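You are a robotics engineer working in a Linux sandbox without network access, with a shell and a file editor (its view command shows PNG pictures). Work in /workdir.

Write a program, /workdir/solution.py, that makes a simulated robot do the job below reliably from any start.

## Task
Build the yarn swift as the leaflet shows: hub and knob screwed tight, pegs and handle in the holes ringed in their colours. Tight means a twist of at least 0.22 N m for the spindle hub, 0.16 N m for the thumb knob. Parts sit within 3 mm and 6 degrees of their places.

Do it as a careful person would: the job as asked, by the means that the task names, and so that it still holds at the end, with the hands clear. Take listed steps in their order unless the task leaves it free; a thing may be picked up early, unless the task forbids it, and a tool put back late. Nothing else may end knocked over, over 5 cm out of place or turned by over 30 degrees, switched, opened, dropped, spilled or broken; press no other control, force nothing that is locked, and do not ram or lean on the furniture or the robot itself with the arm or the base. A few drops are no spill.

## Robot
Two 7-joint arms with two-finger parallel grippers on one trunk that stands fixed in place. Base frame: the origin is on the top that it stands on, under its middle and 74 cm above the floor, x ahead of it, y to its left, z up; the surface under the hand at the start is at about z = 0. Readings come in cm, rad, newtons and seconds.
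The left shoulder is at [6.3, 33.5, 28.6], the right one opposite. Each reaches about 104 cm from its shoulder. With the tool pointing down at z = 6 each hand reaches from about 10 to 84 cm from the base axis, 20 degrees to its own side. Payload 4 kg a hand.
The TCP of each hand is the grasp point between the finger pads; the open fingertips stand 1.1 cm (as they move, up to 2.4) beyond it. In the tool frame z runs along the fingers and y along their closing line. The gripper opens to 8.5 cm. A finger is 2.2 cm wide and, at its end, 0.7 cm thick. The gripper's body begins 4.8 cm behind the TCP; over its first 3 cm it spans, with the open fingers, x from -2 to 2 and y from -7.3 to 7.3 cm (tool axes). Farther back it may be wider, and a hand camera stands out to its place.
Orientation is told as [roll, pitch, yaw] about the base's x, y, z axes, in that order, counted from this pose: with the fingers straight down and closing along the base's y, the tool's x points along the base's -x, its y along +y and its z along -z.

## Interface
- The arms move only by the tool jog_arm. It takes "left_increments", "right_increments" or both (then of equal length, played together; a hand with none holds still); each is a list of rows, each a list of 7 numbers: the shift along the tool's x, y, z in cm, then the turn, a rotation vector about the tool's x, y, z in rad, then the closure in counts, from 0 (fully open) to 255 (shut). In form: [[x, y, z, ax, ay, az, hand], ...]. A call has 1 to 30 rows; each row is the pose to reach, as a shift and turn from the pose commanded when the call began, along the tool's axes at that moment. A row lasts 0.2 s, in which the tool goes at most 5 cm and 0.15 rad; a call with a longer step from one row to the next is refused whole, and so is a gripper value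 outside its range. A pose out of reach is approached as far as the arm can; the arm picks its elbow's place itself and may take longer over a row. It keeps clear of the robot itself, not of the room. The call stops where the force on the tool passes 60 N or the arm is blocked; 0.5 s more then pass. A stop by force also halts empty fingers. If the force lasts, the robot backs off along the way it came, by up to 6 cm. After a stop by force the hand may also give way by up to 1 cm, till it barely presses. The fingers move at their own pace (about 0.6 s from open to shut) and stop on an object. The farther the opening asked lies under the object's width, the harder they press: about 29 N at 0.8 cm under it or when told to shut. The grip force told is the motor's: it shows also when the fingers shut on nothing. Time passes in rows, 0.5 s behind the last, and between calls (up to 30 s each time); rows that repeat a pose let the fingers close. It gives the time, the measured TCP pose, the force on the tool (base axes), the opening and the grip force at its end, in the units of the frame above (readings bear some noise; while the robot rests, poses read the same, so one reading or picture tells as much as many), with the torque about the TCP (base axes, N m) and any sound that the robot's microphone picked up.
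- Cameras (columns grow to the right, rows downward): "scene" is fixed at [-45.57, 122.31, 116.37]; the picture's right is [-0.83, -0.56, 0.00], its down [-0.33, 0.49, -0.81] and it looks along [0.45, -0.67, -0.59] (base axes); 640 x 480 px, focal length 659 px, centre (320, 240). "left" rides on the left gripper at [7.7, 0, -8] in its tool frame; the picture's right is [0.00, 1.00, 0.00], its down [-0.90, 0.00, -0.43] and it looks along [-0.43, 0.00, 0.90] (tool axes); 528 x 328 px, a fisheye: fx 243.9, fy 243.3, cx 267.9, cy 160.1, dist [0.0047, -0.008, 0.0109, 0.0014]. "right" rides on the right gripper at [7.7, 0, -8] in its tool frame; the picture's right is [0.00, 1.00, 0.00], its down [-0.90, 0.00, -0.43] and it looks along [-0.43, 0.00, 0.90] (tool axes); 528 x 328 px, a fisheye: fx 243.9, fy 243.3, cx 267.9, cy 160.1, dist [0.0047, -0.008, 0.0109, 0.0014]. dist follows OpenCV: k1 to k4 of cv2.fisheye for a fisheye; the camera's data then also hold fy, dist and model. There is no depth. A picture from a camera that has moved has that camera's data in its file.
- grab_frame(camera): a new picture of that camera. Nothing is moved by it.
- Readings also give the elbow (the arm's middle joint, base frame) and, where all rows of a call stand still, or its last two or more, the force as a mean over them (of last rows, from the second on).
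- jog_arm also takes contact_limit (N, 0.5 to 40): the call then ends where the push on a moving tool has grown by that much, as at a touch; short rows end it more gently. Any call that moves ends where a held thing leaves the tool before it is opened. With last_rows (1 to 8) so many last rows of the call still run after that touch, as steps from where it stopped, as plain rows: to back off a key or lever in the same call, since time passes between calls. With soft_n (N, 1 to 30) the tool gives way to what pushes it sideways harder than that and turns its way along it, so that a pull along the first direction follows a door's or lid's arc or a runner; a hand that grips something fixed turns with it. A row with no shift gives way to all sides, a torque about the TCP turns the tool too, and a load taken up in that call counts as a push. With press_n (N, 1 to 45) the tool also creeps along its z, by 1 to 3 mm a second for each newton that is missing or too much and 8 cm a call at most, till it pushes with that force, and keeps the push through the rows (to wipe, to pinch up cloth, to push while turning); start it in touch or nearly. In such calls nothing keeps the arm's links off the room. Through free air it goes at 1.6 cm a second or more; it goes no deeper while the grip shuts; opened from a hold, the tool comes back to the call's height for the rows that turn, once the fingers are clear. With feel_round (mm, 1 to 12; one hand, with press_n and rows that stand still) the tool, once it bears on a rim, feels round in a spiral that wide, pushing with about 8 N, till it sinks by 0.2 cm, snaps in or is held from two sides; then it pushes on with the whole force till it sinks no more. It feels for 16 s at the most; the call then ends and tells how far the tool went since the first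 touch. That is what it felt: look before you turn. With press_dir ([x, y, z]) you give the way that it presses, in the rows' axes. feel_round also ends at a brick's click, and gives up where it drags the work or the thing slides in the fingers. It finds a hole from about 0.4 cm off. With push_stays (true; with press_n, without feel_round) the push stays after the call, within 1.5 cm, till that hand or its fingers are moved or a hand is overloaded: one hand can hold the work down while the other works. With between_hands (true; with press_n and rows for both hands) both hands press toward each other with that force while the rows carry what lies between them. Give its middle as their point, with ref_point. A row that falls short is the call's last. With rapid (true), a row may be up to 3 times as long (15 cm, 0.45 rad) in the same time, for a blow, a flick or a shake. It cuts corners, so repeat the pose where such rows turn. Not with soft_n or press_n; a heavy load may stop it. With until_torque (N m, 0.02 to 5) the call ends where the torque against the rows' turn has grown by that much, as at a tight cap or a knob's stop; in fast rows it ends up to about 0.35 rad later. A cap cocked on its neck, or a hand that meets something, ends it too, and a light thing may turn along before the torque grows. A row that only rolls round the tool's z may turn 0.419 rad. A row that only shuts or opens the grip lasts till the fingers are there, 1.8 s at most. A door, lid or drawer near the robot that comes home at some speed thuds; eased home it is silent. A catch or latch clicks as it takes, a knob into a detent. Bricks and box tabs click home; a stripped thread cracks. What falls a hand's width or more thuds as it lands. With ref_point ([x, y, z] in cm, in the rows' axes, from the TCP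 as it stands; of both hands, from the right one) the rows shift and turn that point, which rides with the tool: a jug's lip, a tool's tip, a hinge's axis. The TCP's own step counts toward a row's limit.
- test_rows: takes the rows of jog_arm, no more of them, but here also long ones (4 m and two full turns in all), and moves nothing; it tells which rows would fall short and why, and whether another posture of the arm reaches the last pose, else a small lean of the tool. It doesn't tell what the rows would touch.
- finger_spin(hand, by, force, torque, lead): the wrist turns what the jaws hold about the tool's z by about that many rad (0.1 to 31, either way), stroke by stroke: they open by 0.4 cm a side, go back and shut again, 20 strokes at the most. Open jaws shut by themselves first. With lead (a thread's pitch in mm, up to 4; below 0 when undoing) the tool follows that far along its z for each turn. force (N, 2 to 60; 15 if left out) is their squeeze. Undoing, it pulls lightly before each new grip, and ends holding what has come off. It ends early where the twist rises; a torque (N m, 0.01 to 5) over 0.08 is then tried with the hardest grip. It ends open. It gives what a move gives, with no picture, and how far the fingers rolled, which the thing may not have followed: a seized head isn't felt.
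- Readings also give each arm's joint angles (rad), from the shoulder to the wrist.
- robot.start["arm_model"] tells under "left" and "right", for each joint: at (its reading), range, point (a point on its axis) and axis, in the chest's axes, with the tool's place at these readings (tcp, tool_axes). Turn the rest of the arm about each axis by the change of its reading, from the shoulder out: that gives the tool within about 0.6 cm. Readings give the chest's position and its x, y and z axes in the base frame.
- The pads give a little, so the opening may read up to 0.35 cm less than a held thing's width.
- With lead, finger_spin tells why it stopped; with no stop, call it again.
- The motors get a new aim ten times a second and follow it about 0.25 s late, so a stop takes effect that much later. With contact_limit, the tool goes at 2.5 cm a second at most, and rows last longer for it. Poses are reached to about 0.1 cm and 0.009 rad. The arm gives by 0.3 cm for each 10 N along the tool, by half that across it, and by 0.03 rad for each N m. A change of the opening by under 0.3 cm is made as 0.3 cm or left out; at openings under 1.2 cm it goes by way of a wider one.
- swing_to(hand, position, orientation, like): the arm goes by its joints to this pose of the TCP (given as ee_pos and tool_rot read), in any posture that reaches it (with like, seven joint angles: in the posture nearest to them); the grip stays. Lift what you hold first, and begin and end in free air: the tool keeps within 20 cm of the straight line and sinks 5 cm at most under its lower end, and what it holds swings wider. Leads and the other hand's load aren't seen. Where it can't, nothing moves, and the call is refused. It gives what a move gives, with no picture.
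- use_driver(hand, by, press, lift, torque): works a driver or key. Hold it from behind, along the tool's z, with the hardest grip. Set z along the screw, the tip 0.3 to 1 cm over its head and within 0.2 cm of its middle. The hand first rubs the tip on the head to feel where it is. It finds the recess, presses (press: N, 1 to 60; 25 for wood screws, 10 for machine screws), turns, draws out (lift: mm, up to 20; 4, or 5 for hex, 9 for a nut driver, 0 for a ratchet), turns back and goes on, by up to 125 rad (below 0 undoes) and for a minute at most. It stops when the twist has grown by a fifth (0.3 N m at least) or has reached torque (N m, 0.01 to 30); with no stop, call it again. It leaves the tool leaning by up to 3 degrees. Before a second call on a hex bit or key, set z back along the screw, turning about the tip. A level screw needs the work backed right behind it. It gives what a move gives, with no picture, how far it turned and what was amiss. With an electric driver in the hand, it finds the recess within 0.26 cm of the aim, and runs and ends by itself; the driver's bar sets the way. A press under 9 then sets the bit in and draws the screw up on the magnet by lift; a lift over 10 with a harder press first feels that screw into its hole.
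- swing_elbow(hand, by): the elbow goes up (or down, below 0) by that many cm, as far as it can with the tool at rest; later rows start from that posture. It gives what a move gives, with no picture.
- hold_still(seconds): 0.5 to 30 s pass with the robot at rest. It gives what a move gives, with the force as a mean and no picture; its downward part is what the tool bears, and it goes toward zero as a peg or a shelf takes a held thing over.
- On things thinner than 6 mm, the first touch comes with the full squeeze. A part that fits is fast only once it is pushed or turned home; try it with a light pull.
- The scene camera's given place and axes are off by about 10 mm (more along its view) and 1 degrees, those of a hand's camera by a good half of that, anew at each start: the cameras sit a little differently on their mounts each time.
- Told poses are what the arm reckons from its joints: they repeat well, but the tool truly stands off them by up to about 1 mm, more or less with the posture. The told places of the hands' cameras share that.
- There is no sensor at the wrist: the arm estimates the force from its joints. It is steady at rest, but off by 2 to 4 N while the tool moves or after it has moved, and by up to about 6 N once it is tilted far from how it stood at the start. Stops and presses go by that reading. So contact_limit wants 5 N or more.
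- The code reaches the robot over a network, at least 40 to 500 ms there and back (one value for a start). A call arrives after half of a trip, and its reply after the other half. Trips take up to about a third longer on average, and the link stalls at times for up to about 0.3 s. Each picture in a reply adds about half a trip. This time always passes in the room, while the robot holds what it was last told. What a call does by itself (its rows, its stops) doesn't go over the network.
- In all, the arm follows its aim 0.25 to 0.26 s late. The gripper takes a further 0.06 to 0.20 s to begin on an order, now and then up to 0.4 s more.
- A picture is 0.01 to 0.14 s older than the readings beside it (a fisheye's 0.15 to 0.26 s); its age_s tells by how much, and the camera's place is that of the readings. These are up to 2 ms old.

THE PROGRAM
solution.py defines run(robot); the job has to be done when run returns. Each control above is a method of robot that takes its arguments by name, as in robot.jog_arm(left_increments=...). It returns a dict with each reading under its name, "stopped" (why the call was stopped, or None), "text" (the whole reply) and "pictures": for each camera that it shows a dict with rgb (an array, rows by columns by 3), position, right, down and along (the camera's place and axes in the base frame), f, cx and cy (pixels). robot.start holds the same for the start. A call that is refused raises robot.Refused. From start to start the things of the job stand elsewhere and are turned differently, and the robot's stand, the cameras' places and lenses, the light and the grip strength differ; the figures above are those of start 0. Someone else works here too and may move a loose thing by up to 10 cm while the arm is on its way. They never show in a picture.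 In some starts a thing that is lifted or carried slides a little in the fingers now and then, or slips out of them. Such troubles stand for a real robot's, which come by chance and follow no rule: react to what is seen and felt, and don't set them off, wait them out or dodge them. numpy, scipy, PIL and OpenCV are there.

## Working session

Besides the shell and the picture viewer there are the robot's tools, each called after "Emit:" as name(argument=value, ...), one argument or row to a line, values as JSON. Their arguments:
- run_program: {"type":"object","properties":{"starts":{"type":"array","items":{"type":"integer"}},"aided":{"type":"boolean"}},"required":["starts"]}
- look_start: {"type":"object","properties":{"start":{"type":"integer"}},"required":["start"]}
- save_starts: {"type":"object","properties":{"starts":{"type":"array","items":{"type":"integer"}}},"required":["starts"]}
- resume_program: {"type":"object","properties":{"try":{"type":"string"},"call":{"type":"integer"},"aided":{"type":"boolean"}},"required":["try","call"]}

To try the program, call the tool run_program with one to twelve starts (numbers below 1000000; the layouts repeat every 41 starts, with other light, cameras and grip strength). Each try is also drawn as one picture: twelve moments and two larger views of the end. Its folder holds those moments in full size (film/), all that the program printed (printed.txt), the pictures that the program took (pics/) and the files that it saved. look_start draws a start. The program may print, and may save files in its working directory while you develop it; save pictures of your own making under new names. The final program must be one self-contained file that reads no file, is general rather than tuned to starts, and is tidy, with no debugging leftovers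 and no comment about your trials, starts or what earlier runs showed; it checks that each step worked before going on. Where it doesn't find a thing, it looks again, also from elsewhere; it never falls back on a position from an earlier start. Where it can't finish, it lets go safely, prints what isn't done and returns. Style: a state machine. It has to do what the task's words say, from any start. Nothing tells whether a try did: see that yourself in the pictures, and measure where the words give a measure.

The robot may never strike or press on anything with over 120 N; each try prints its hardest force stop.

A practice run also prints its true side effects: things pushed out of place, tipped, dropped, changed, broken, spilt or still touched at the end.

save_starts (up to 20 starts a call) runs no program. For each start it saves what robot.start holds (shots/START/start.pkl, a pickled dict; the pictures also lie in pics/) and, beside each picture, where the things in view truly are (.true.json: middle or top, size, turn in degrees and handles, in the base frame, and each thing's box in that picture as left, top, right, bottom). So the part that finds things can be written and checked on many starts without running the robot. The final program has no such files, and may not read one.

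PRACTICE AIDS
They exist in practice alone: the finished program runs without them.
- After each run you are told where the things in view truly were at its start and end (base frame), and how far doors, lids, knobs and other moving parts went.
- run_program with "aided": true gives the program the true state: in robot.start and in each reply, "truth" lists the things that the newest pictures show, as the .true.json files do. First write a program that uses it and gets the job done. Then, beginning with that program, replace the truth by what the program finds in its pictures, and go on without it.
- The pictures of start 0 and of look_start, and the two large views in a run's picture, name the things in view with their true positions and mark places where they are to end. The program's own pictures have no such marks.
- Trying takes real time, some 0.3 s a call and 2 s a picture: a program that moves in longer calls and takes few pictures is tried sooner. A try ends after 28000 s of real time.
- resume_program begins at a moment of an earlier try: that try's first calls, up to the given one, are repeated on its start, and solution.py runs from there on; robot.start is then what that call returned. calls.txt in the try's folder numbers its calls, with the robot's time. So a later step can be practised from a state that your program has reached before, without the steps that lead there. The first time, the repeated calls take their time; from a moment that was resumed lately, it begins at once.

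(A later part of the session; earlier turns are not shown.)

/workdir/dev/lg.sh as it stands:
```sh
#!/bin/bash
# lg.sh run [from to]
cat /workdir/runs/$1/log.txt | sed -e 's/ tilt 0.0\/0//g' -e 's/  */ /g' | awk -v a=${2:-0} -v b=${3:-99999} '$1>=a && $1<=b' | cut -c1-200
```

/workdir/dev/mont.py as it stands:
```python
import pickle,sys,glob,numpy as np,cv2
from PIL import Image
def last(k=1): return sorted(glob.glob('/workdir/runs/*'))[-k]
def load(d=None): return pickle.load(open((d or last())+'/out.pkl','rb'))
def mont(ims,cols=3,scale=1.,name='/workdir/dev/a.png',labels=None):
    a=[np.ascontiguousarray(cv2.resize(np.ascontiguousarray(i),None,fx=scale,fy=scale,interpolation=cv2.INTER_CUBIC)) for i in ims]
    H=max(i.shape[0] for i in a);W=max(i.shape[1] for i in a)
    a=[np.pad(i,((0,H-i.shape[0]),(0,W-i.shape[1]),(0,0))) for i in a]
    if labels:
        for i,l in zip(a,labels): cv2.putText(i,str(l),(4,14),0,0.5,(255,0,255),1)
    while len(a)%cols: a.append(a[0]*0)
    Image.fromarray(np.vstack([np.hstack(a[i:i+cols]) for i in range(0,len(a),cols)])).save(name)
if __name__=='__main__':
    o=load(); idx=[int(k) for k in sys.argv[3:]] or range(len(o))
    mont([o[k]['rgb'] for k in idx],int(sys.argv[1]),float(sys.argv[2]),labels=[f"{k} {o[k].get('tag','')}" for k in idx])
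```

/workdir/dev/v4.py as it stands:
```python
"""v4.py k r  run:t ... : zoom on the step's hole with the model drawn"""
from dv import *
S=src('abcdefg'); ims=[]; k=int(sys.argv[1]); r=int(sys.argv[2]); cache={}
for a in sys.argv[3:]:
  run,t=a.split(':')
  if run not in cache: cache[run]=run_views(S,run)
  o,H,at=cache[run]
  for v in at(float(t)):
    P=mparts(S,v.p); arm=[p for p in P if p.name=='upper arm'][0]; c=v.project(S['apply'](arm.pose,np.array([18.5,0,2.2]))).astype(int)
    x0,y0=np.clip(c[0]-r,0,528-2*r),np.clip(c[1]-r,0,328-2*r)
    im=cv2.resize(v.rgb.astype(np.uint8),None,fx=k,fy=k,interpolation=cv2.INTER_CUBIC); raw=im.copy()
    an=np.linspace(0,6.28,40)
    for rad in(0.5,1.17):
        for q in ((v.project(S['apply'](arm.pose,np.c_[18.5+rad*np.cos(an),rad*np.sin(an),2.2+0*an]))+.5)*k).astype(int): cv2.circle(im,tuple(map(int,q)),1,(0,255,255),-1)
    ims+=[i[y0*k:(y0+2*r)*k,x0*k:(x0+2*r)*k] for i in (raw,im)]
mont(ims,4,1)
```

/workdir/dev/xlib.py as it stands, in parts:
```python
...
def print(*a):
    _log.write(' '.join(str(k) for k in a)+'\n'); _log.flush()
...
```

View /workdir/dev/a.png

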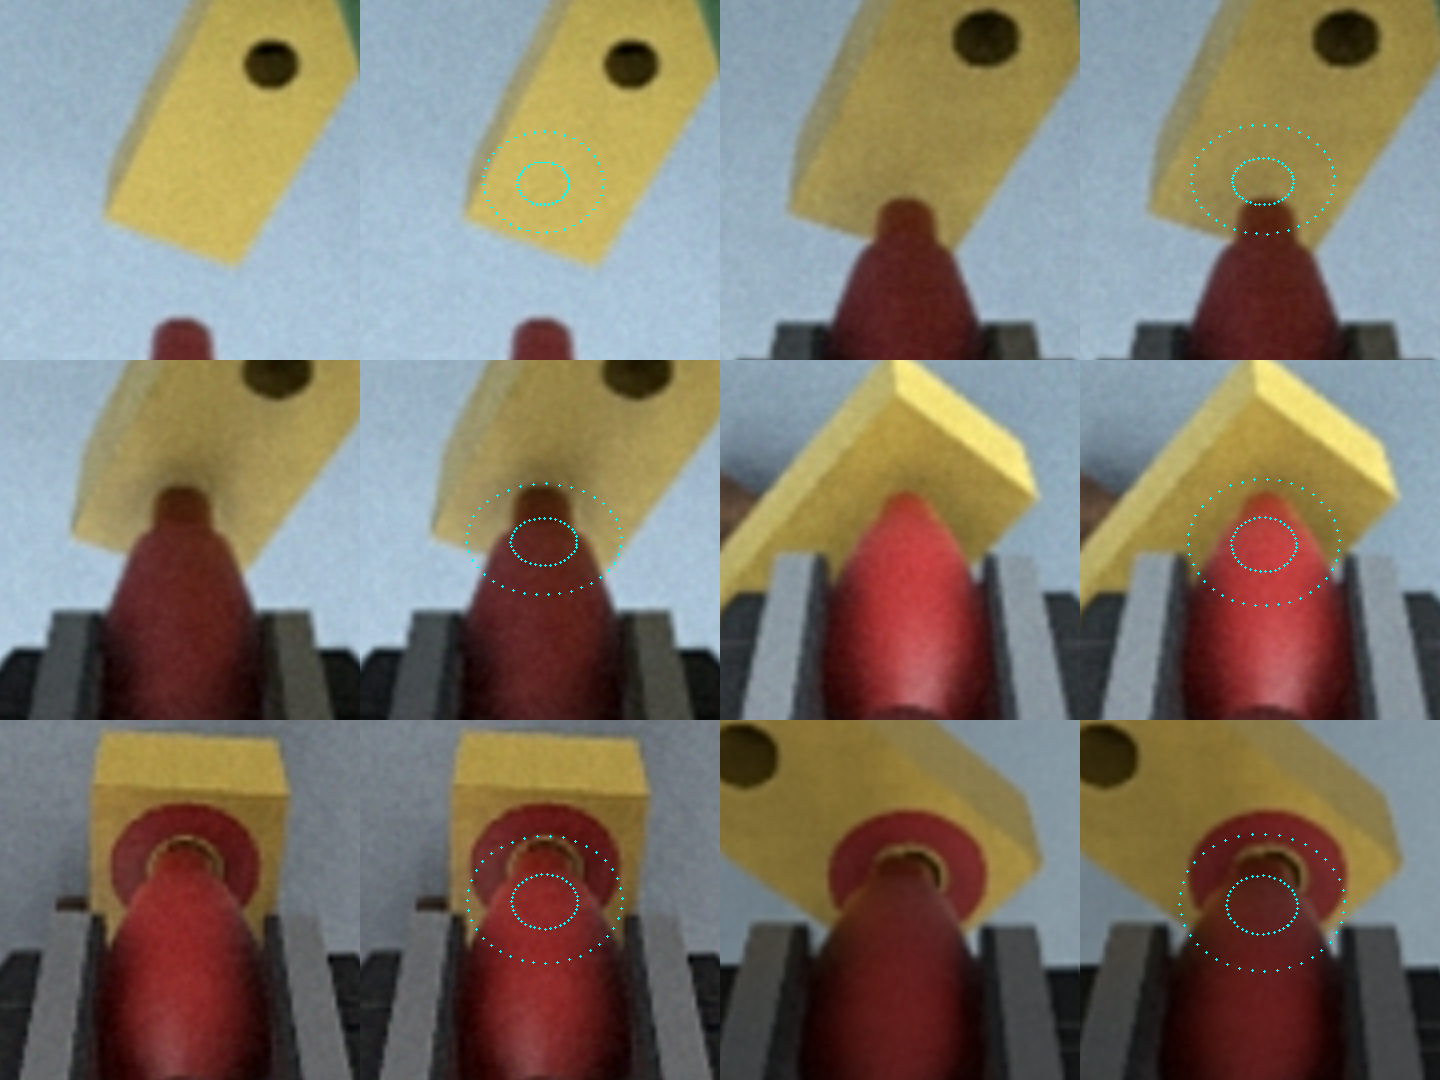

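```bash
cd /workdir/dev; awk '/PLAN winding handle/{f=1} f' ../runs/029_start14/log.txt | grep -E "swift|over|plugged" | sed -e 's/  */ /g' -e 's/tilt 0.0\/0//g' | cut -c1-170 | head -40; python3 - <<'E'
from dv import *
o=load('/workdir/runs/029_start14'); print([p['t'] for p in o if p['t']>900])
E
```

```text
 928.4 swift matched 0.94 like 0.9 [studded [ 0.06 -0.02 -0.05] y0.6 ] [lower [0.11 0.02 0. ] y0.3 ] [upper [0.08 0.02 0. ] y-0.3 ]
 930.7 swift matched 0.93 like 0.0 [studded [ 0.09 0.02 -0.05] y0.7 ] [lower [0.14 0.06 0. ] y0.3 ] [upper [0.11 0.06 0. ] y-0.2 ]
 930.7 swift matched 0.13 like 0.09 [studded [ 0.46 -0.37 -0.05] y0.5 ] [lower [ 0.46 -0.2 0. ] y9.6 ] [upper [ 0.41 -0.17 0. ] y9.1 ]
 933.0 swift matched 0.95 like 0.94 [studded [ 0.03 -0.01 -0.05] y0.5 ] [lower [0.08 0.04 0. ] y0.1 ] [upper [0.04 0.04 0. ] y-0.3 ]
 935.6 over [-0.05 -0.05 1.54]
 937.3 plugged 0.09 sag 0.69 [-1. 0.5 2.1] [winding [ 0.06 -0. 0.09] tilt 0.2/0]
 940.0 swift matched 0.95 like 0.57 [studded [ 0.08 -0.03 -0.05] y0.6 ] [lower [0.13 0.01 0. ] y0.1 ] [upper [0.1 0.02 0. ] y-0.2 ]
 942.3 swift matched 0.93 like 0.0 [studded [ 0.11 -0. -0.05] y0.6 ] [lower [0.15 0.04 0. ] y0.2 ] [upper [0.12 0.05 0. ] y-0.1 ]
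 942.3 swift matched 0.16 like 0.0 [studded [ 2.96 -1.13 -0.05] y11.5 ] [lower [ 3.08 -0.89 0. ] y3.5 ] [upper [ 3.04 -0.91 0. ] y3.1 ]
 944.6 swift matched 0.94 like 0.88 [studded [ 0.05 0. -0.05] y0.7 ] [lower [0.1 0.04 0. ] y-0.0 ] [upper [0.07 0.05 0. ] y-0.2 ]
 947.2 over [ 0.01 -0.01 1.59]
 949.1 plugged 0.06 sag 0.71 [-0.4 0.3 2.8] [winding [0.1 0.02 0.06] tilt 0.1/1]
 951.8 swift matched 0.93 like 0.85 [studded [ 0.12 0.05 -0.05] y0.7 ] [lower [0.16 0.09 0. ] y0.0 ] [upper [0.13 0.1 0. ] y-0.1 ]
 954.1 swift matched 0.95 like 0.0 [studded [ 0.1 0.06 -0.05] y0.5 ] [lower [0.15 0.1 0. ] y0.0 ] [upper [0.12 0.11 0. ] y-0.2 ]
 954.1 swift matched 0.07 like 0.0 [studded [ 2.6 -1.44 -0.05] y10.5 ] [lower [ 2.69 -1.31 0. ] y0.4 ] [upper [ 2.64 -1.32 0. ] y0.3 ]
 956.4 swift matched 0.95 like 0.94 [studded [ 0.07 0. -0.05] y0.7 ] [lower [0.11 0.04 0. ] y-0.1 ] [upper [0.08 0.06 0. ] y-0.2 ]
 958.9 over [-0.02 -0.01 1.56]
 960.9 plugged 0.15 sag 0.78 [-1.8 0.2 5.8] [winding [0.14 0.05 0.05] tilt 0.2/1]
 963.6 swift matched 0.96 like 0.3 [studded [ 0.08 -0.01 -0.05] y0.7 ] [lower [0.13 0.03 0. ] y0.0 ] [upper [ 0.1 0.05 -0. ] y-0.0 ]
 963.6 swift matched 0.48 like 0.84 [studded [ 0.05 -0.11 -0.05] y0.7 ] [lower [ 0. -0.07 0. ] y-0.2 ] [upper [-0.01 -0.1 0. ] y-0.3 ]
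 969.1 swift matched 0.52 like 0.35 [studded [ 0.23 -0.07 -0.05] y0.8 ] [lower [ 0.19 -0.02 -0. ] y-0.1 ] [upper [ 0.17 -0.05 -0. ] y-0.1 ]
 969.1 swift matched 0.89 like 0.85 [studded [ 0.2 -0.02 -0.05] y1.0 ] [lower [ 0.15 -0.05 -0. ] y-0.1 ] [upper [ 0.18 -0.07 -0. ] y-0.0 ]
 975.9 over [0.11 0.03 1.61]
 977.8 plugged 0.13 sag 0.63 [ 0.8 -1. 7.1] [winding [0.14 0.04 0.13] tilt 0.1/1]
 980.5 swift matched 0.85 like 0.84 [studded [ 0.17 0.07 -0.05] y0.9 ] [lower [ 0.12 0.03 -0. ] y-0.2 ] [upper [ 0.15 0.02 -0. ] y-0.4 ]
 982.8 swift matched 0.85 like 0.93 [studded [ 0.17 0.1 -0.05] y1.1 ] [lower [ 0.12 0.06 -0. ] y-0.1 ] [upper [0.14 0.05 0. ] y-0.4 ]
 984.5 over [-0.01 0.01 1.6 ]
 986.4 plugged 0.17 sag 0.61 [1.2 0.3 4.3] [winding [0.1 0.13 0.17] tilt 0.2/1]
1013.8 swift matched 0.87 like 0.85 [studded [ 0.12 0.05 -0.05] y-0.1 ] [lower [ 0.11 0.02 -0. ] y-0.3 ] [upper [0.09 0.01 0. ] y-0.4 ]
1028.8 swift matched 0.73 like 0.87 [studded [ 0.14 0.06 -0.05] y0.1 ] [lower [0.13 0.04 0. ] y-0.4 ] [upper [0.11 0.03 0. ] y-0.4 ]
1031.1 swift matched 0.72 like 0.86 [studded [ 0.13 0.09 -0.05] y-0.2 ] [lower [0.12 0.07 0. ] y-0.4 ] [upper [0.1 0.05 0. ] y-0.4 ]
1032.7 over [-0.01 0.07 1.55]
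1034.5 plugged 0.16 sag 0.66 [-1.1 1.6 4.2] [winding [ 0.04 -0.03 0.06] tilt 0.5/1]
1037.2 swift matched 0.73 like 0.86 [studded [ 0.13 0.07 -0.05] y0.0 ] [lower [0.12 0.05 0. ] y-0.3 ] [upper [0.1 0.02 0. ] y-0.2 ]
1039.4 swift matched 0.73 like 0.84 [studded [ 0.13 0.08 -0.05] y-0.3 ] [lower [0.13 0.06 0. ] y-0.4 ] [upper [0.11 0.03 0. ] y-0.2 ]
1041.0 over [0.07 0.04 1.6 ]
1043.4 plugged 0.18 sag -0.37 [-0.2 -0.5 2.8] [winding [ 0.07 -0.03 0.08] tilt 0.2/1]
1046.2 swift matched 0.84 like 0.88 [studded [ 0.13 0.08 -0.05] y-0.2 ] [lower [0.13 0.06 0. ] y-0.3 ] [upper [0.1 0.03 0. ] y-0.2 ]
1059.4 swift matched 0.89 like 0.87 [studded [ 0.1 0.05 -0.05] y-0.1 ] [lower [0.11 0.04 0. ] y-0.2 ] [upper [0.08 0.02 0. ] y-0.3 ]
1153.1 swift matched 0.8 like 0.82 [studded [ 0.09 0.1 -0.05] y1.2 ] [lower [0.11 0.09 0. ] y-0.2 ] [upper [0.07 0.06 0. ] y-0.2 ]
[902.2, 905.8, 908.9, 913.5, 928.4, 930.7, 933.0, 937.3, 940.0, 942.3, 944.6, 949.1, 951.8, 954.1, 956.4, 960.9, 963.6, 969.1, 977.8, 980.5, 982.8, 986.4, 995.0, 1001.7, 1005.5, 1009.6, 1013.8, 1018.7, 1028.8, 1031.1, 1034.5, 1037.2, 1039.4, 1043.4, 1046.2, 1051.0, 1055.3, 1059.4, 1067.2, 1071.3, 1075.5, 1086.8, 1104.7, 1111.5, 1128.3, 1153.1, 1155.3, 1159.0, 1161.7, 1164.0, 1167.7, 1170.4, 1172.8, 1176.4, 1179.2, 1181.5, 1185.1, 1187.9, 1190.2, 1193.8, 1202.4, 1209.3, 1213.4, 1217.6, 1221.8, 1226.4, 1236.3, 1238.7, 1242.1, 1244.9, 1247.2, 1250.9, 1253.6, 1255.9, 1259.5, 1262.3, 1264.6, 1268.2, 1270.9, 1273.2, 1276.8, 1285.4, 1292.4, 1296.2, 1300.4, 1304.5, 1309.1, 1318.8, 1321.0, 1324.6, 1327.3, 1329.8, 1333.4, 1336.1, 1338.4, 1342.1, 1344.9, 1347.1, 1350.7, 1353.4, 1355.7, 1359.3]
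```

```bash
cd /workdir/dev; python3 v4.py 5 36 029_start14:928.4 029_start14:930.7 029_start14:949.1 029_start14:960.9 029_start14:1031.1 029_start14:1034.5 029_start14:1043.4 029_start14:1159.0
```

```text
(no output)
```

View /workdir/dev/a.png

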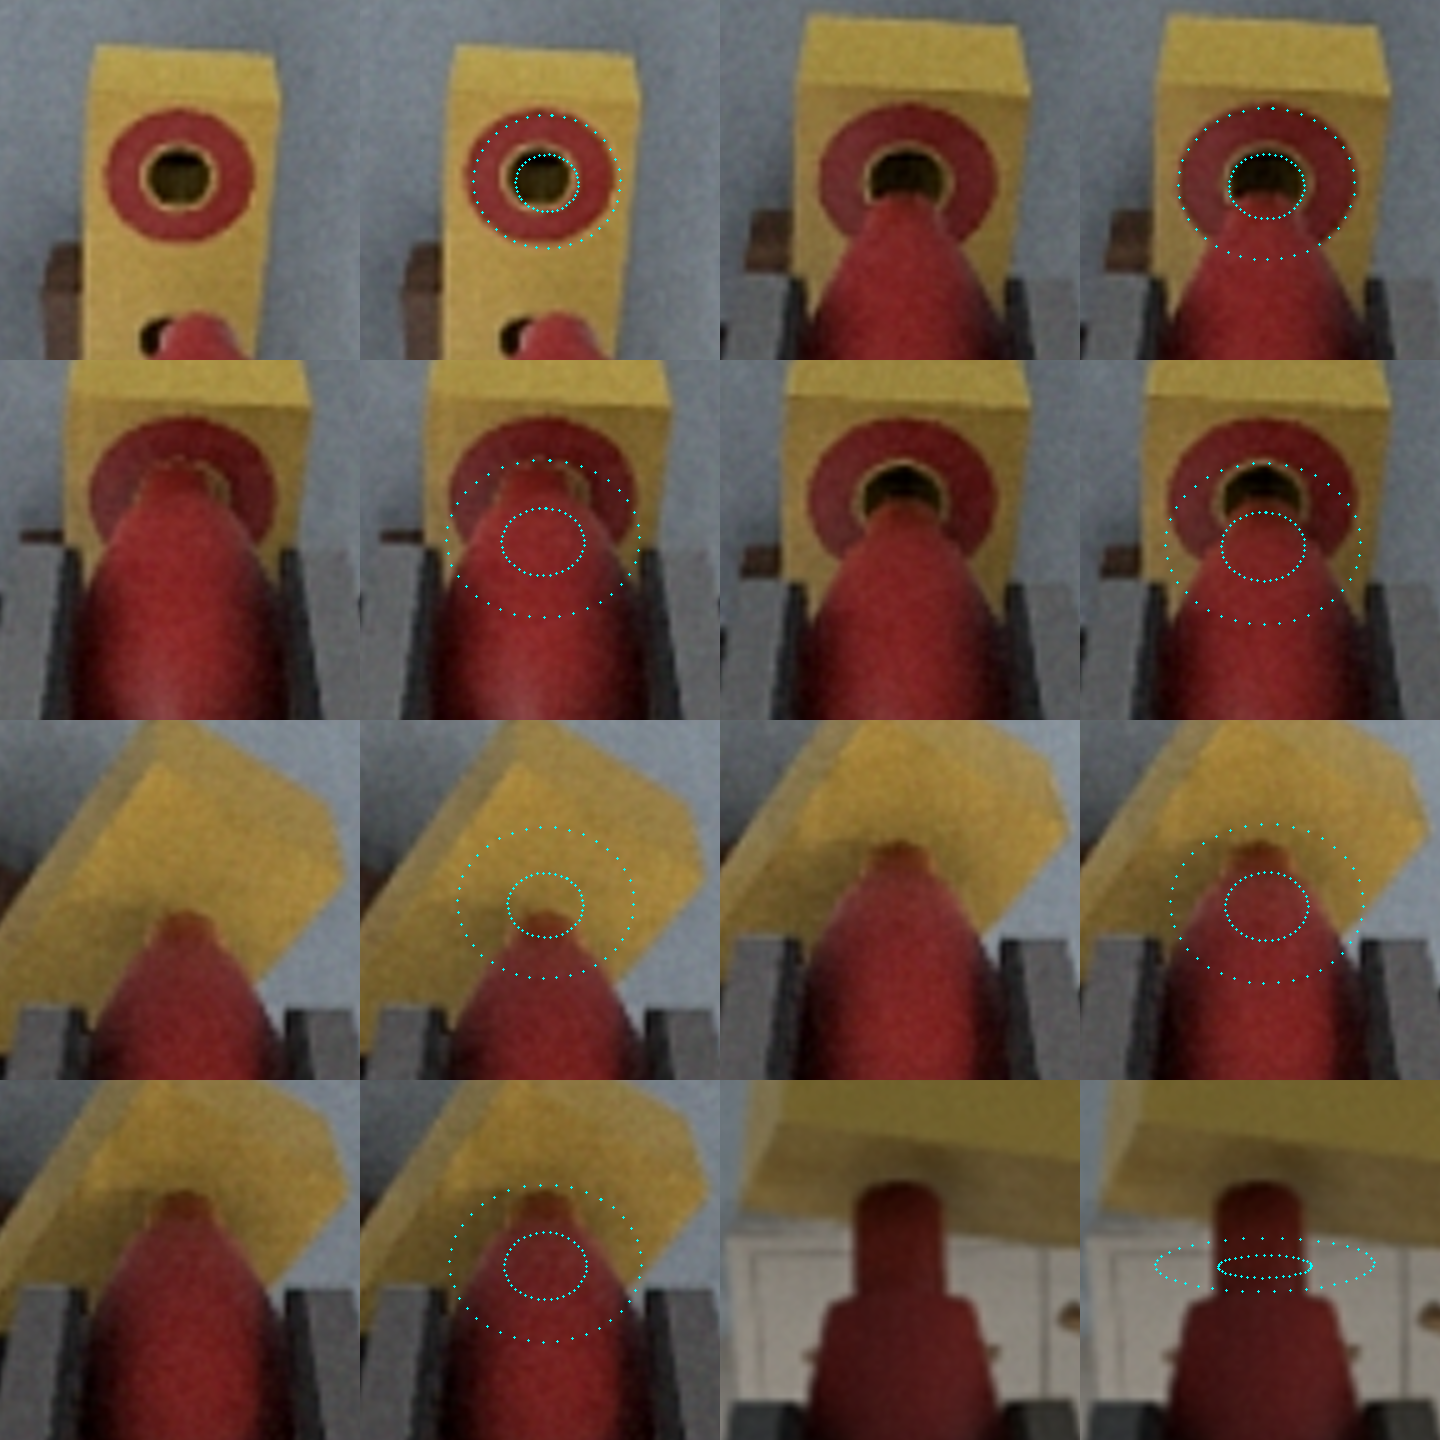

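```bash
cd /workdir; dev/lg.sh 029_start2 0 40 | cut -c1-250; grep -m3 test_rows runs/029_start2/log.txt; echo; grep -B12 -A16 "TROUBLE" runs/029_start9/log.txt | sed -e 's/ tilt 0.0\/0//g' -e 's/  */ /g' | cut -c1-170
```

```text
 0.0 SURVEY studded foot bar
 12.4 find upper arm [ 50.05 -34.04 1.1 ] [upper [0.15 0.06 0. ] y-0.2]
 12.4 find lower arm [13.03 -2.38 1.1 ] [lower [ 0.03 -0.08 0. ] y0.2]
 12.4 find block 0.96 [ 69.47 -33.14 1.2 ] 
 12.4 find studded foot bar [ 39.99 -16.47 2.05] [studded [ 0.09 -0.07 -0.05] y-0.1]
 12.4 find cross foot bar [21.68 -2.03 1.35] [cross [-0.02 -0.03 -0.05] y-0.6]
 12.4 find spindle hub [ 19.08 -16.79 1.77] [spindle [-0.02 0.01 -0.03] tilt 90.0/90]
 12.4 find thumb knob [ 30.24 -36.74 1.15] [thumb [ 0.04 -0.04 -0.05] ]
 12.4 find winding handle [ 61.93 -48.23 2.65] [winding [ 0.03 0.07 -0.05] ]
 12.4 find bearing ring [32.55 26.59 0.4 ] [bearing [-0.05 -0.01 0. ] ]
 12.4 find bearing ring [ 8.67 16.05 0.4 ] [bearing [-0.03 -0.05 0. ] ]
 12.4 CALIBRATE studded foot bar

 466.9 saved, call 249 real 877.03
 466.9 try winding handle right 1.14 from [ 0.07 41.07 5.09 2.28 0. 0. ] to [ 0.44 44.28 5.09 2.44 0. 0. ] open 4.0 True True
 466.9 PICK upper arm
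 472.5 confirm winding handle matched 1.0 like 0.85 sight 0.68 moved [0.07 0.02] [winding [ 0.03 0.05 -0.05] ]
 477.0 grasp off [ 0.09 0.01 -0.02]
 479.7 CARRY upper arm
 483.1 SET_DOWN upper arm
 483.1 hold 1.85 1.85 slid [ 0.01 -0.05 -0.04] 0.61 [winding [0.06 0.03 0.01] tilt 0.4/0]
 487.3 set down 0.05
 490.0 confirm winding handle matched 1.0 like 0.85 sight 0.69 moved [-0.05 0.01] [winding [-0.02 0.05 -0.05] ]
 490.0 PLAN upper arm
 490.0 saved, call 265 real 906.28
 490.0 TROUBLE PLAN found no way to take the upper arm
 490.0 RECOVER upper arm
 493.2 SEARCH upper arm
 506.4 find fallen upper arm 0 0.99 [ 36. -37.02 1.1 ] [upper [0. 0.08 0. ] y-0.1]
 506.4 settle upper arm [1.28, 0.38, 0.82, 0.36, 1.15, 0.36, 0.84, 0.37, 1.24, 0.28, 0.77, 0.32, 1.11, 0.29, 0.8, 0.29]
 506.4 settled [ 36. -37.02 1.1 ] [0. 0. 1.] [upper [ 0. 0.08 -0. ] y-0.1]
 506.4 PLAN upper arm
 506.4 saved, call 276 real 927.66
 506.4 try upper arm right 7.92 from [-0.1 36.53 2.91 3.28 -0.26 0. ] to [ 1.04 36.34 9.41 3.89 -0.26 0. ] open 4.8 True True
 506.4 PICK upper arm
 513.7 confirm upper arm matched 1.0 like 1.0 sight 0.84 moved [-0.01 0.04] [upper [-0.01 0.12 0. ] y-0.1]
 518.2 grasp off [ 0.01 -0.06 -0.03]
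 521.4 CARRY upper arm
 529.2 INSERT upper arm
 529.2 hold 1.96 1.96 slid [ 0.05 -0.03 -0.08] 0.11 [upper [-0.01 0.06 0.09] y0.4 tilt 0.3/0]
 529.2 swift matched 0.79 like 0.9 [studded [-0.07 0.04 -0.05] y0.9] [lower [ 0.02 0.05 -0. ] y0.8]
 531.1 hold 1.95 1.95 slid [-0.02 -0.01 0.04] 0.02 [upper [-0.05 0.12 0.04] y-0.1 tilt 0.2/0]
```

```bash
cd /workdir; dev/lg.sh 029_start5 1225 1570 | grep -v -E "saved|swift matched" | cut -c1-170 | head -90
```

```text
1225.2 sits winding handle [0.01 0.09 1.32] matched 0.87 like 0.57 1.56 [winding [-0.09 -0.25 0.07] tilt 2.1/0]
1225.2 find fallen winding handle 0 0.0 False 
1225.2 find fallen winding handle 2.4 0.0 False 
1225.2 find fallen winding handle 8.7 0.83 [25.74 28.35 11.33] [winding [-0.06 -0.05 0.03] tilt 1.6/0]
1225.2 settle winding handle [0.0, 0.76]
1225.2 settled [25.73 28.35 11.33] [-0. 0.02 1. ] [winding [-0.07 -0.05 0.03] tilt 1.3/0]
1225.2 PLAN winding handle
1225.2 try winding handle right 0.67 from [ 1.26 64.17 13.96 3.98 0.28 0.01] to [ 1.25 63.83 12.69 3.98 0.26 -0. ] open 4.0 True True
1225.2 PICK winding handle
1232.0 confirm winding handle matched 0.96 like 0.85 sight 0.56 moved [-0.12 0.09] [winding [-0.19 0.04 0.03] tilt 1.3/0]
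1237.2 grasp off [ 0.08 0.01 -0.08]
1240.2 CARRY winding handle
1242.3 INSERT winding handle
1242.3 hold 1.85 1.85 slid [-0.04 -0.08 -0.06] -0.3 [winding [-0.17 0.04 0.11] tilt 0.3/1]
1247.3 over [ 0.02 -0.01 1.56]
1249.5 plugged 0.14 sag 0.15 [0.1 0.9 4.4] [winding [-0.1 -0.01 0.04] tilt 0.0/1]
1249.5 CHECK winding handle
1253.4 | ['heard: thud'] z 19.92 F [ 0.9 0.4 -0.6]
1253.4 sits winding handle [0. 0. 0.] matched 0.0 like 0.0 0.56 [winding [ 12.03 -17.42 8.95] tilt 0.0/90]
1253.4 TROUBLE CHECK the winding handle isn't in its place
1253.4 RECOVER winding handle
1255.0 SEARCH winding handle
1269.4 sits winding handle [0. 0. 0.] matched 0.0 like 0.0 1.3 [winding [ 12.28 -17.36 8.95] tilt 0.0/90]
1269.4 find fallen winding handle 0 0.68 [13.67 45.08 1.08] [winding [ 0.37 -0.22 -0.02] tilt 90.0/90]
1269.4 find fallen winding handle 2.4 0.0 False 
1269.4 find fallen winding handle 8.7 0.0 False 
1269.4 settle winding handle [0.68, 0.66, 0.71, -0.04]
1269.4 settled [13.67 45.16 0.89] [-1. 0.01 0.03] [winding [ 0.37 -0.14 -0.21] tilt 88.4/90]
1269.4 PLAN winding handle
1269.4 try winding handle right 5.64 from [ 1.46 77.17 2.57 0.74 -0.58 0. ] to [ 1.28 63.01 11.93 2.22 0.96 -0. ] open 4.0 False False
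1269.4 try winding handle right 8.49 from [ 1.46 77.2 2.6 0.74 -0.46 0. ] to [ 1.28 62.98 11.89 2.22 1.08 -0. ] open 4.0 False False
1283.4 try winding handle left 4.1 from [ 1. 14.34 2.4 4.33 -0.81 0. ] to [ 0.54 32.64 2.59 3.74 -0.79 0. ] open 4.0 True True
1283.4 PICK winding handle
1288.6 confirm winding handle matched 0.98 like 0.84 sight 1.0 moved [-0.06 -0.2 ] [winding [ 0.27 -0.36 -0.21] tilt 88.4/90]
1293.7 grasp off [-0. 0.09 -0.01]
1296.9 CARRY winding handle
1302.5 SET_DOWN winding handle
1302.5 hold 1.7 1.7 slid [-0.18 0.05 -0.19] -0.55 [winding [-0.19 -0.39 -0.03] tilt 89.3/91]
1307.5 set down 0.1
1310.9 confirm winding handle matched 1.0 like 0.85 sight 1.0 moved [0.18 0.22] [winding [-0. -0.19 -0.02] tilt 90.0/90]
1310.9 PLAN winding handle
1310.9 try winding handle left 1.82 from [ 0.53 32.17 2.51 3.75 -0. -0. ] to [ 0.53 31.89 2.51 3.76 -0. -0. ] open 4.0 True True
1310.9 PICK winding handle
1318.0 confirm winding handle matched 1.0 like 0.85 sight 1.0 moved [-0.02 0.11] [winding [-0. -0.09 -0.02] tilt 90.0/90]
1323.0 grasp off [-0.01 0.01 -0.05]
1326.2 CARRY winding handle
1328.3 SET_DOWN winding handle
1328.3 hold 1.85 1.85 slid [-0.03 0.11 -0.02] -0.2 [winding [ 0.03 -0.09 -0.01] tilt 89.5/90]
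1333.3 set down 0.0
1336.5 confirm winding handle matched 1.0 like 0.83 sight 1.0 moved [ 0.05 -0.01] [winding [ 0.05 -0.07 -0.02] tilt 90.0/90]
1336.5 PLAN winding handle
1336.5 try winding handle left 1.88 from [ 0.53 31.95 2.51 3.74 -0. -0. ] to [ 0.53 31.88 2.51 3.74 -0. -0. ] open 4.0 True True
1336.5 PICK winding handle
1342.3 confirm winding handle matched 0.97 like 0.83 sight 1.0 moved [-0.03 -0.02] [winding [ 0.03 -0.08 -0.02] tilt 90.0/90]
1347.4 grasp off [ 0.01 -0.02 0.02]
1350.6 CARRY winding handle
1352.7 SET_DOWN winding handle
1352.7 hold 1.85 1.85 slid [ 0.02 0.11 -0.03] -0.08 [winding [ 0.02 -0.08 0.01] tilt 89.8/90]
1357.4 set down 0.01
1360.8 confirm winding handle matched 0.95 like 0.83 sight 1.0 moved [-0.35 0.13] [winding [ 0.04 -0.13 -0.02] tilt 90.0/90]
1360.8 PLAN winding handle
1360.8 try winding handle left 1.9 from [ 0.54 31.66 2.51 3.73 0. -0. ] to [ 0.53 31.88 2.51 3.74 0. -0. ] open 4.0 True True
1360.8 PICK winding handle
1366.3 confirm winding handle matched 0.97 like 0.83 sight 1.0 moved [-0. 0.01] [winding [ 0.05 -0.12 -0.02] tilt 90.0/90]
1371.7 grasp off [-0.03 0.02 -0.02]
1374.6 CARRY winding handle
1376.7 SET_DOWN winding handle
1376.7 hold 1.85 1.85 slid [ 0.02 0.09 -0.05] -0.15 [winding [ 0.04 -0.09 0.02] tilt 89.5/89]
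1381.6 set down 0.01
1385.0 confirm winding handle matched 0.98 like 0.83 sight 1.0 moved [ 0.01 -0.02] [winding [ 0.01 -0.15 -0.02] tilt 90.0/90]
1385.0 PLAN winding handle
1385.0 try winding handle left 1.9 from [ 0.53 31.91 2.51 3.73 0. -0. ] to [ 0.53 31.88 2.51 3.73 0. -0. ] open 4.0 True True
1385.0 PICK winding handle
1390.7 confirm winding handle matched 0.97 like 0.83 sight 1.0 moved [-0.03 0. ] [winding [-0.01 -0.15 -0.02] tilt 90.0/90]
1395.8 grasp off [0.04 0.03 0. ]
1398.8 CARRY winding handle
1400.9 SET_DOWN winding handle
1400.9 hold 1.85 1.85 slid [ 0.07 0.1 -0.03] -0.13 [winding [ 0.05 -0.11 0.02] tilt 89.9/90]
1405.9 set down 0.01
1409.3 confirm winding handle matched 0.97 like 0.83 sight 1.0 moved [-0.09 -0.06] [winding [-0.02 -0.11 -0.02] tilt 90.0/90]
1409.3 PLAN winding handle
1409.3 try winding handle left 1.91 from [ 0.53 31.8 2.51 3.73 0. -0. ] to [ 0.53 31.88 2.51 3.73 0. -0. ] open 4.0 True True
1409.3 PICK winding handle
1415.2 confirm winding handle matched 0.97 like 0.83 sight 1.0 moved [-0.03 0.01] [winding [-0.05 -0.11 -0.02] tilt 90.0/90]
1420.5 grasp off [ 0.05 -0.03 0. ]
1423.7 CARRY winding handle
1425.8 SET_DOWN winding handle
1425.8 hold 1.85 1.85 slid [ 0.02 0.13 -0.03] -0.39 [winding [ 0.05 -0.16 -0. ] tilt 89.6/90]
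1430.8 set down -0.02
1434.2 confirm winding handle matched 0.97 like 0.83 sight 1.0 moved [-0.37 0.19] [winding [ 0.02 -0.1 -0.02] tilt 90.0/90]
```

```bash
cd /workdir/dev; for f in t*.py; do echo "$f: $(wc -l < $f) $(head -1 $f | cut -c1-120)"; done; ls ../shots | tr '\n' ' '; ls ../runs | tr '\n' ' '
```

```text
t1.py: 37 from dv import *
t10.py: 14 from dv import *
t11.py: 23 from dv import *
t12.py: 5 from dv import *
t13.py: 8 from dv import *
t14.py: 31 from dv import *
t15.py: 12 from dv import *
t16.py: 43 from dv import *
t17.py: 11 from dv import *
t18.py: 61 """planning-only test of fallen parts: t18.py state part n seed"""
t2.py: 7 from dv import *
t3.py: 26 from dv import *
t4.py: 44 from dv import *
t5.py: 14 from dv import *
t6.py: 6 from dv import *
t7.py: 15 from dv import *
t8.py: 17 from dv import *
t9.py: 15 from dv import *
0 1 10 11 12 13 14 15 16 17 18 19 2 20 21 22 23 24 25 26 27 28 29 3 4 5 6 7 8 9 003_start0 004_start0 005_start0 006_start0 007_start0 008_start0 009_start0 010_start0 011_start0 012_start0 013_start0 014_start0 015_start0 015_start11 015_start15 015_start2 015_start22 015_start8 016_start15 016_start2 016_start8 017_start11 017_start13 017_start15 017_start2 017_start20 017_start22 017_start23 017_start24 017_start3 017_start4 017_start7 017_start8 018_start0 018_start12 018_start28 018_start3 019_start0 019_start12 019_start28 019_start3 020_start0 021_start0 021_start12 021_start28 021_start3 022_start0 023_start0 024_start0 025_start0 026_start0 026_start12 026_start28 026_start3 027_start3 028_start3 029_start1 029_start14 029_start19 029_start2 029_start23 029_start5 029_start7 029_start9 
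```

```bash
cd /workdir/dev; cat t4.py; echo ------; cat t1.py; echo -----; cat t10.py; cat mont.py
```

```text
from dv import *
S=src('abcd'); globals().update({k:v for k,v in S.items() if not k.startswith('__')})
def rays(v,step=2):
    r,c=np.mgrid[0:328:step,0:528:step]; x=(c-v.centre[0])/v.focal[0]; y=(r-v.centre[1])/v.focal[1]; d=np.hypot(x,y)+1e-9; t=d.copy()
    for _ in range(4): t=d/np.polyval(v.distortion,t*t)
    return np.dstack([x/d*np.sin(t),y/d*np.sin(t),np.cos(t)])@v.camera[:3,:3].T
X=[];Y=[];G=[]
def collect(v,parts,g,table=None):
    R=rays(v); d,c,_=cast(v.eye,R.reshape(-1,3),[p.body for p in parts]); c=c.reshape(R.shape[:2]).astype(np.uint8)
    P=v.eye+R*(-v.eye[2]/np.minimum(R[...,2:],-1e-6))
    far=np.ones(c.shape,bool)
    for b in((6,33),(6,-33),(0,0)): far&=norm(P[...,:2]-b)>14
    c[(c==NOTHING)&(P[...,0]>14)&(P[...,0]<50)&(np.abs(P[...,1])<38)&far]=BLUE
    c[v.labels[::2,::2]==HIDDEN]=HIDDEN
    k=np.ones((3,3),np.uint8); ok=(cv2.erode(c,k)==cv2.dilate(c,k))&(c<HIDDEN)&(c!=DARK)&(c!=STEEL)
    X.append(v.tints[::2,::2][ok]); Y.append(c[ok]); G.append(np.full(ok.sum(),g))
for d in sorted(glob.glob('/workdir/runs/017*')):
    o=load(d); P=[Part(*tpose(S,t)) for t in truths(o)]; V,H=views_of(S,o); V=V[2:]
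    for p in P:
        if p.name=='spindle hub':
            a=likeness(p,V,P)[0]; T=p.pose; p.pose=flat_pose(*p.middle[:2],0,np.pi)@flat_pose(*-p.middle[:2])@T
            if likeness(p,V,P)[0]<a: p.pose=T
    calibrate([p for p in P if not p.shape.is_turned and p.name!='leaflet'],V,P,(1.5,.8,.4,.2))
    print(d[-2:],[np.r_[h.correction[:3,3],np.degrees(rotvec(h.correction))].round(2) for h in H.values()])
    for v in V: collect(v,[p for p in P if p.name!='leaflet']+[p for p in P if p.name=='leaflet'],0) if not d.endswith('t2') else 0
for d in('005','007','008','010','011','012','014'):
    o=load(f'/workdir/runs/{d}_start0'); V,H=views_of(S,o)
    for p,v in zip(o,V):
        P=[Part(*tpose(S,t)) for t in p['truth'] if t['tilt']<3]
        if len(P)<len(p['truth']): continue
        for q in P:
            if q.name!='leaflet': fit([q],[v],P,(.2,.2,0,0,0,.02),(.3,.15))
        collect(v,P,1)
X,Y,G=map(np.concatenate,(X,Y,G)); pickle.dump((X,Y,G),open('tints.pkl','wb'))
ims=[]
for g in(0,1):
  for ax in((0,1),(0,2),(1,2)):
    im=np.full((520,520,3),60,np.uint8); rng=np.random.default_rng(0)
    for c in(BLUE,GREY,BROWN,TAN,YELLOW,GREEN,TEAL,RED):
        x=X[(Y==c)&(G==g)]; x=x[rng.permutation(len(x))[:4000]]
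        u=(x[:,ax[0]]+(1 if ax[0]==0 else 1.6))*220; w=(x[:,ax[1]]+1.4)*260 if ax[1]==1 else (x[:,2]+2.2)*180
        im[np.clip(w,0,519).astype(int),np.clip(u,0,519).astype(int)]=COL[c] if c!=BROWN else (255,80,200)
    ims.append(im)
mont(ims,3,1)
------
from dv import *
import cv2
from cam import project
S=src('ab'); globals().update({k:v for k,v in S.items() if not k.startswith('__')})
rows={}
for d in sorted(glob.glob('/workdir/runs/017*')):
    o=load(d); T=[tpose(S,t) for t in truths(o)]
    for h in('left','right'):
      tab=[];acc={}
      for p in o[2:]:
        if p['hand']!=h: continue
        im=cv2.GaussianBlur(p['rgb'].astype(np.float32),(0,0),.8)
        eye=p['position']; st=p['st']; tool=pose(st[h+'_ee_pos'],Rotation.from_euler('xyz',st[h+'_tool_rot']).as_matrix()@TOOL_DOWN)
        bodies=[(SHAPES[n].solids,P) for n,P in T]+[([box(*(b+[[-.3],[.3]]).T,DARK) for b in gripper_boxes(8.5)[:10]],tool)]
        g=np.stack(np.meshgrid(np.arange(10,48,.5),np.arange(-25,25,.5),[0]),-1).reshape(-1,3)
        def samp(P):
            r=P-eye; r/=norm(r)[:,None]; dist,c,_=cast(eye,r,bodies); uv=project(p,P).round().astype(int)
            ok=(uv[:,0]>20)&(uv[:,0]<508)&(uv[:,1]>2)&(uv[:,1]<326)&(dist>norm(P-eye)-.3)
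            return im[uv[ok,1],uv[ok,0]],c[ok]
        v,c=samp(g); t=np.median(v[c==NOTHING],0); tab.append(t)
        for n,P in T:
            sh=SHAPES[n]
            if n=='leaflet': continue
            pts=sh.cloud
            if not sh.is_turned: pts=pts[(np.abs(pts[:,1])<.7)&(pts[:,2]>2)&(np.abs(pts[:,0])>3)&(np.abs(pts[:,0])<8)]
            elif n=='bearing ring': pts=np.array([[np.cos(a),np.sin(a),.8] for a in range(6)])
            elif n=='spindle hub': pts=np.array([[-1.8,0,1.5]])
            else: pts=np.array([[0,0,sh.size[2]-.2]])
            v,c=samp(apply(P,pts))
            if len(v[c==sh.colour]): acc.setdefault(n,[]).append(np.median(v[c==sh.colour],0)/t)
      tab=np.array(tab); L=np.log(tab)
      s=f"{d.split('start')[1]:>2}{h[0]} {tab.mean(0).round()} da{np.ptp(L[:,0]-L[:,1]):.2f} dl{np.ptp(L[:,1]):.2f}"
      for n in('cross foot bar','lower arm','upper arm','skein peg','thumb knob','winding handle','bearing ring'):
        if n in acc:
            l=np.log(np.median(acc[n],0)); s+=f" |{l[0]-l[1]:5.2f}{l[2]-l[1]:6.2f}{l.mean():6.2f}"
        else: s+=' |'+' '*17
      print(s)
-----
from dv import *
S=src('abcdefg'); S['DEV']['log']=sys.stdout
def test(run,name,ts,todo=0):
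    o,H,at=run_views(S,run); V=[v for t in ts for v in at(t)]
    P=mparts(S,V[-1].p); S['DEV']['truth']=V[-1].p['truth']
    class Sc: pass
    sc=S['Scene'].__new__(S['Scene']); sc.table=S['flat_pose'](30,0); sc.fixtures=[]; sc.block=S['Part']('peg block'); sc.built=[None]*5*todo; sc.__class__=type('X',(S['Scene'],),{'things':property(lambda s:[p for p in s.loose if p.pose is not None])})
    part=S['Part'](name); part.last_seen=np.zeros(3); sc.loose=[p for p in P if p.name!=name]+[part]
    t0=time.time(); S['Lookout'](sc).find_fallen(part,V,0.6); print('took',round(time.time()-t0,1))
test('026_start28','cross foot bar',[162.5,167.8,173.4])
test('026_start0','lower arm',[556.7,562.9,569.8])
test('026_start0','upper arm',[647.6,653.6,641.6])
test('026_start28','spindle hub',[162.5,167.8,173.4])
test('027_start3','thumb knob',[634.5,638.8,643.1],1)
import pickle,sys,glob,numpy as np,cv2
from PIL import Image
def last(k=1): return sorted(glob.glob('/workdir/runs/*'))[-k]
def load(d=None): return pickle.load(open((d or last())+'/out.pkl','rb'))
def mont(ims,cols=3,scale=1.,name='/workdir/dev/a.png',labels=None):
    a=[np.ascontiguousarray(cv2.resize(np.ascontiguousarray(i),None,fx=scale,fy=scale,interpolation=cv2.INTER_CUBIC)) for i in ims]
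    H=max(i.shape[0] for i in a);W=max(i.shape[1] for i in a)
    a=[np.pad(i,((0,H-i.shape[0]),(0,W-i.shape[1]),(0,0))) for i in a]
    if labels:
        for i,l in zip(a,labels): cv2.putText(i,str(l),(4,14),0,0.5,(255,0,255),1)
    while len(a)%cols: a.append(a[0]*0)
    Image.fromarray(np.vstack([np.hstack(a[i:i+cols]) for i in range(0,len(a),cols)])).save(name)
if __name__=='__main__':
    o=load(); idx=[int(k) for k in sys.argv[3:]] or range(len(o))
    mont([o[k]['rgb'] for k in idx],int(sys.argv[1]),float(sys.argv[2]),labels=[f"{k} {o[k].get('tag','')}" for k in idx])
```

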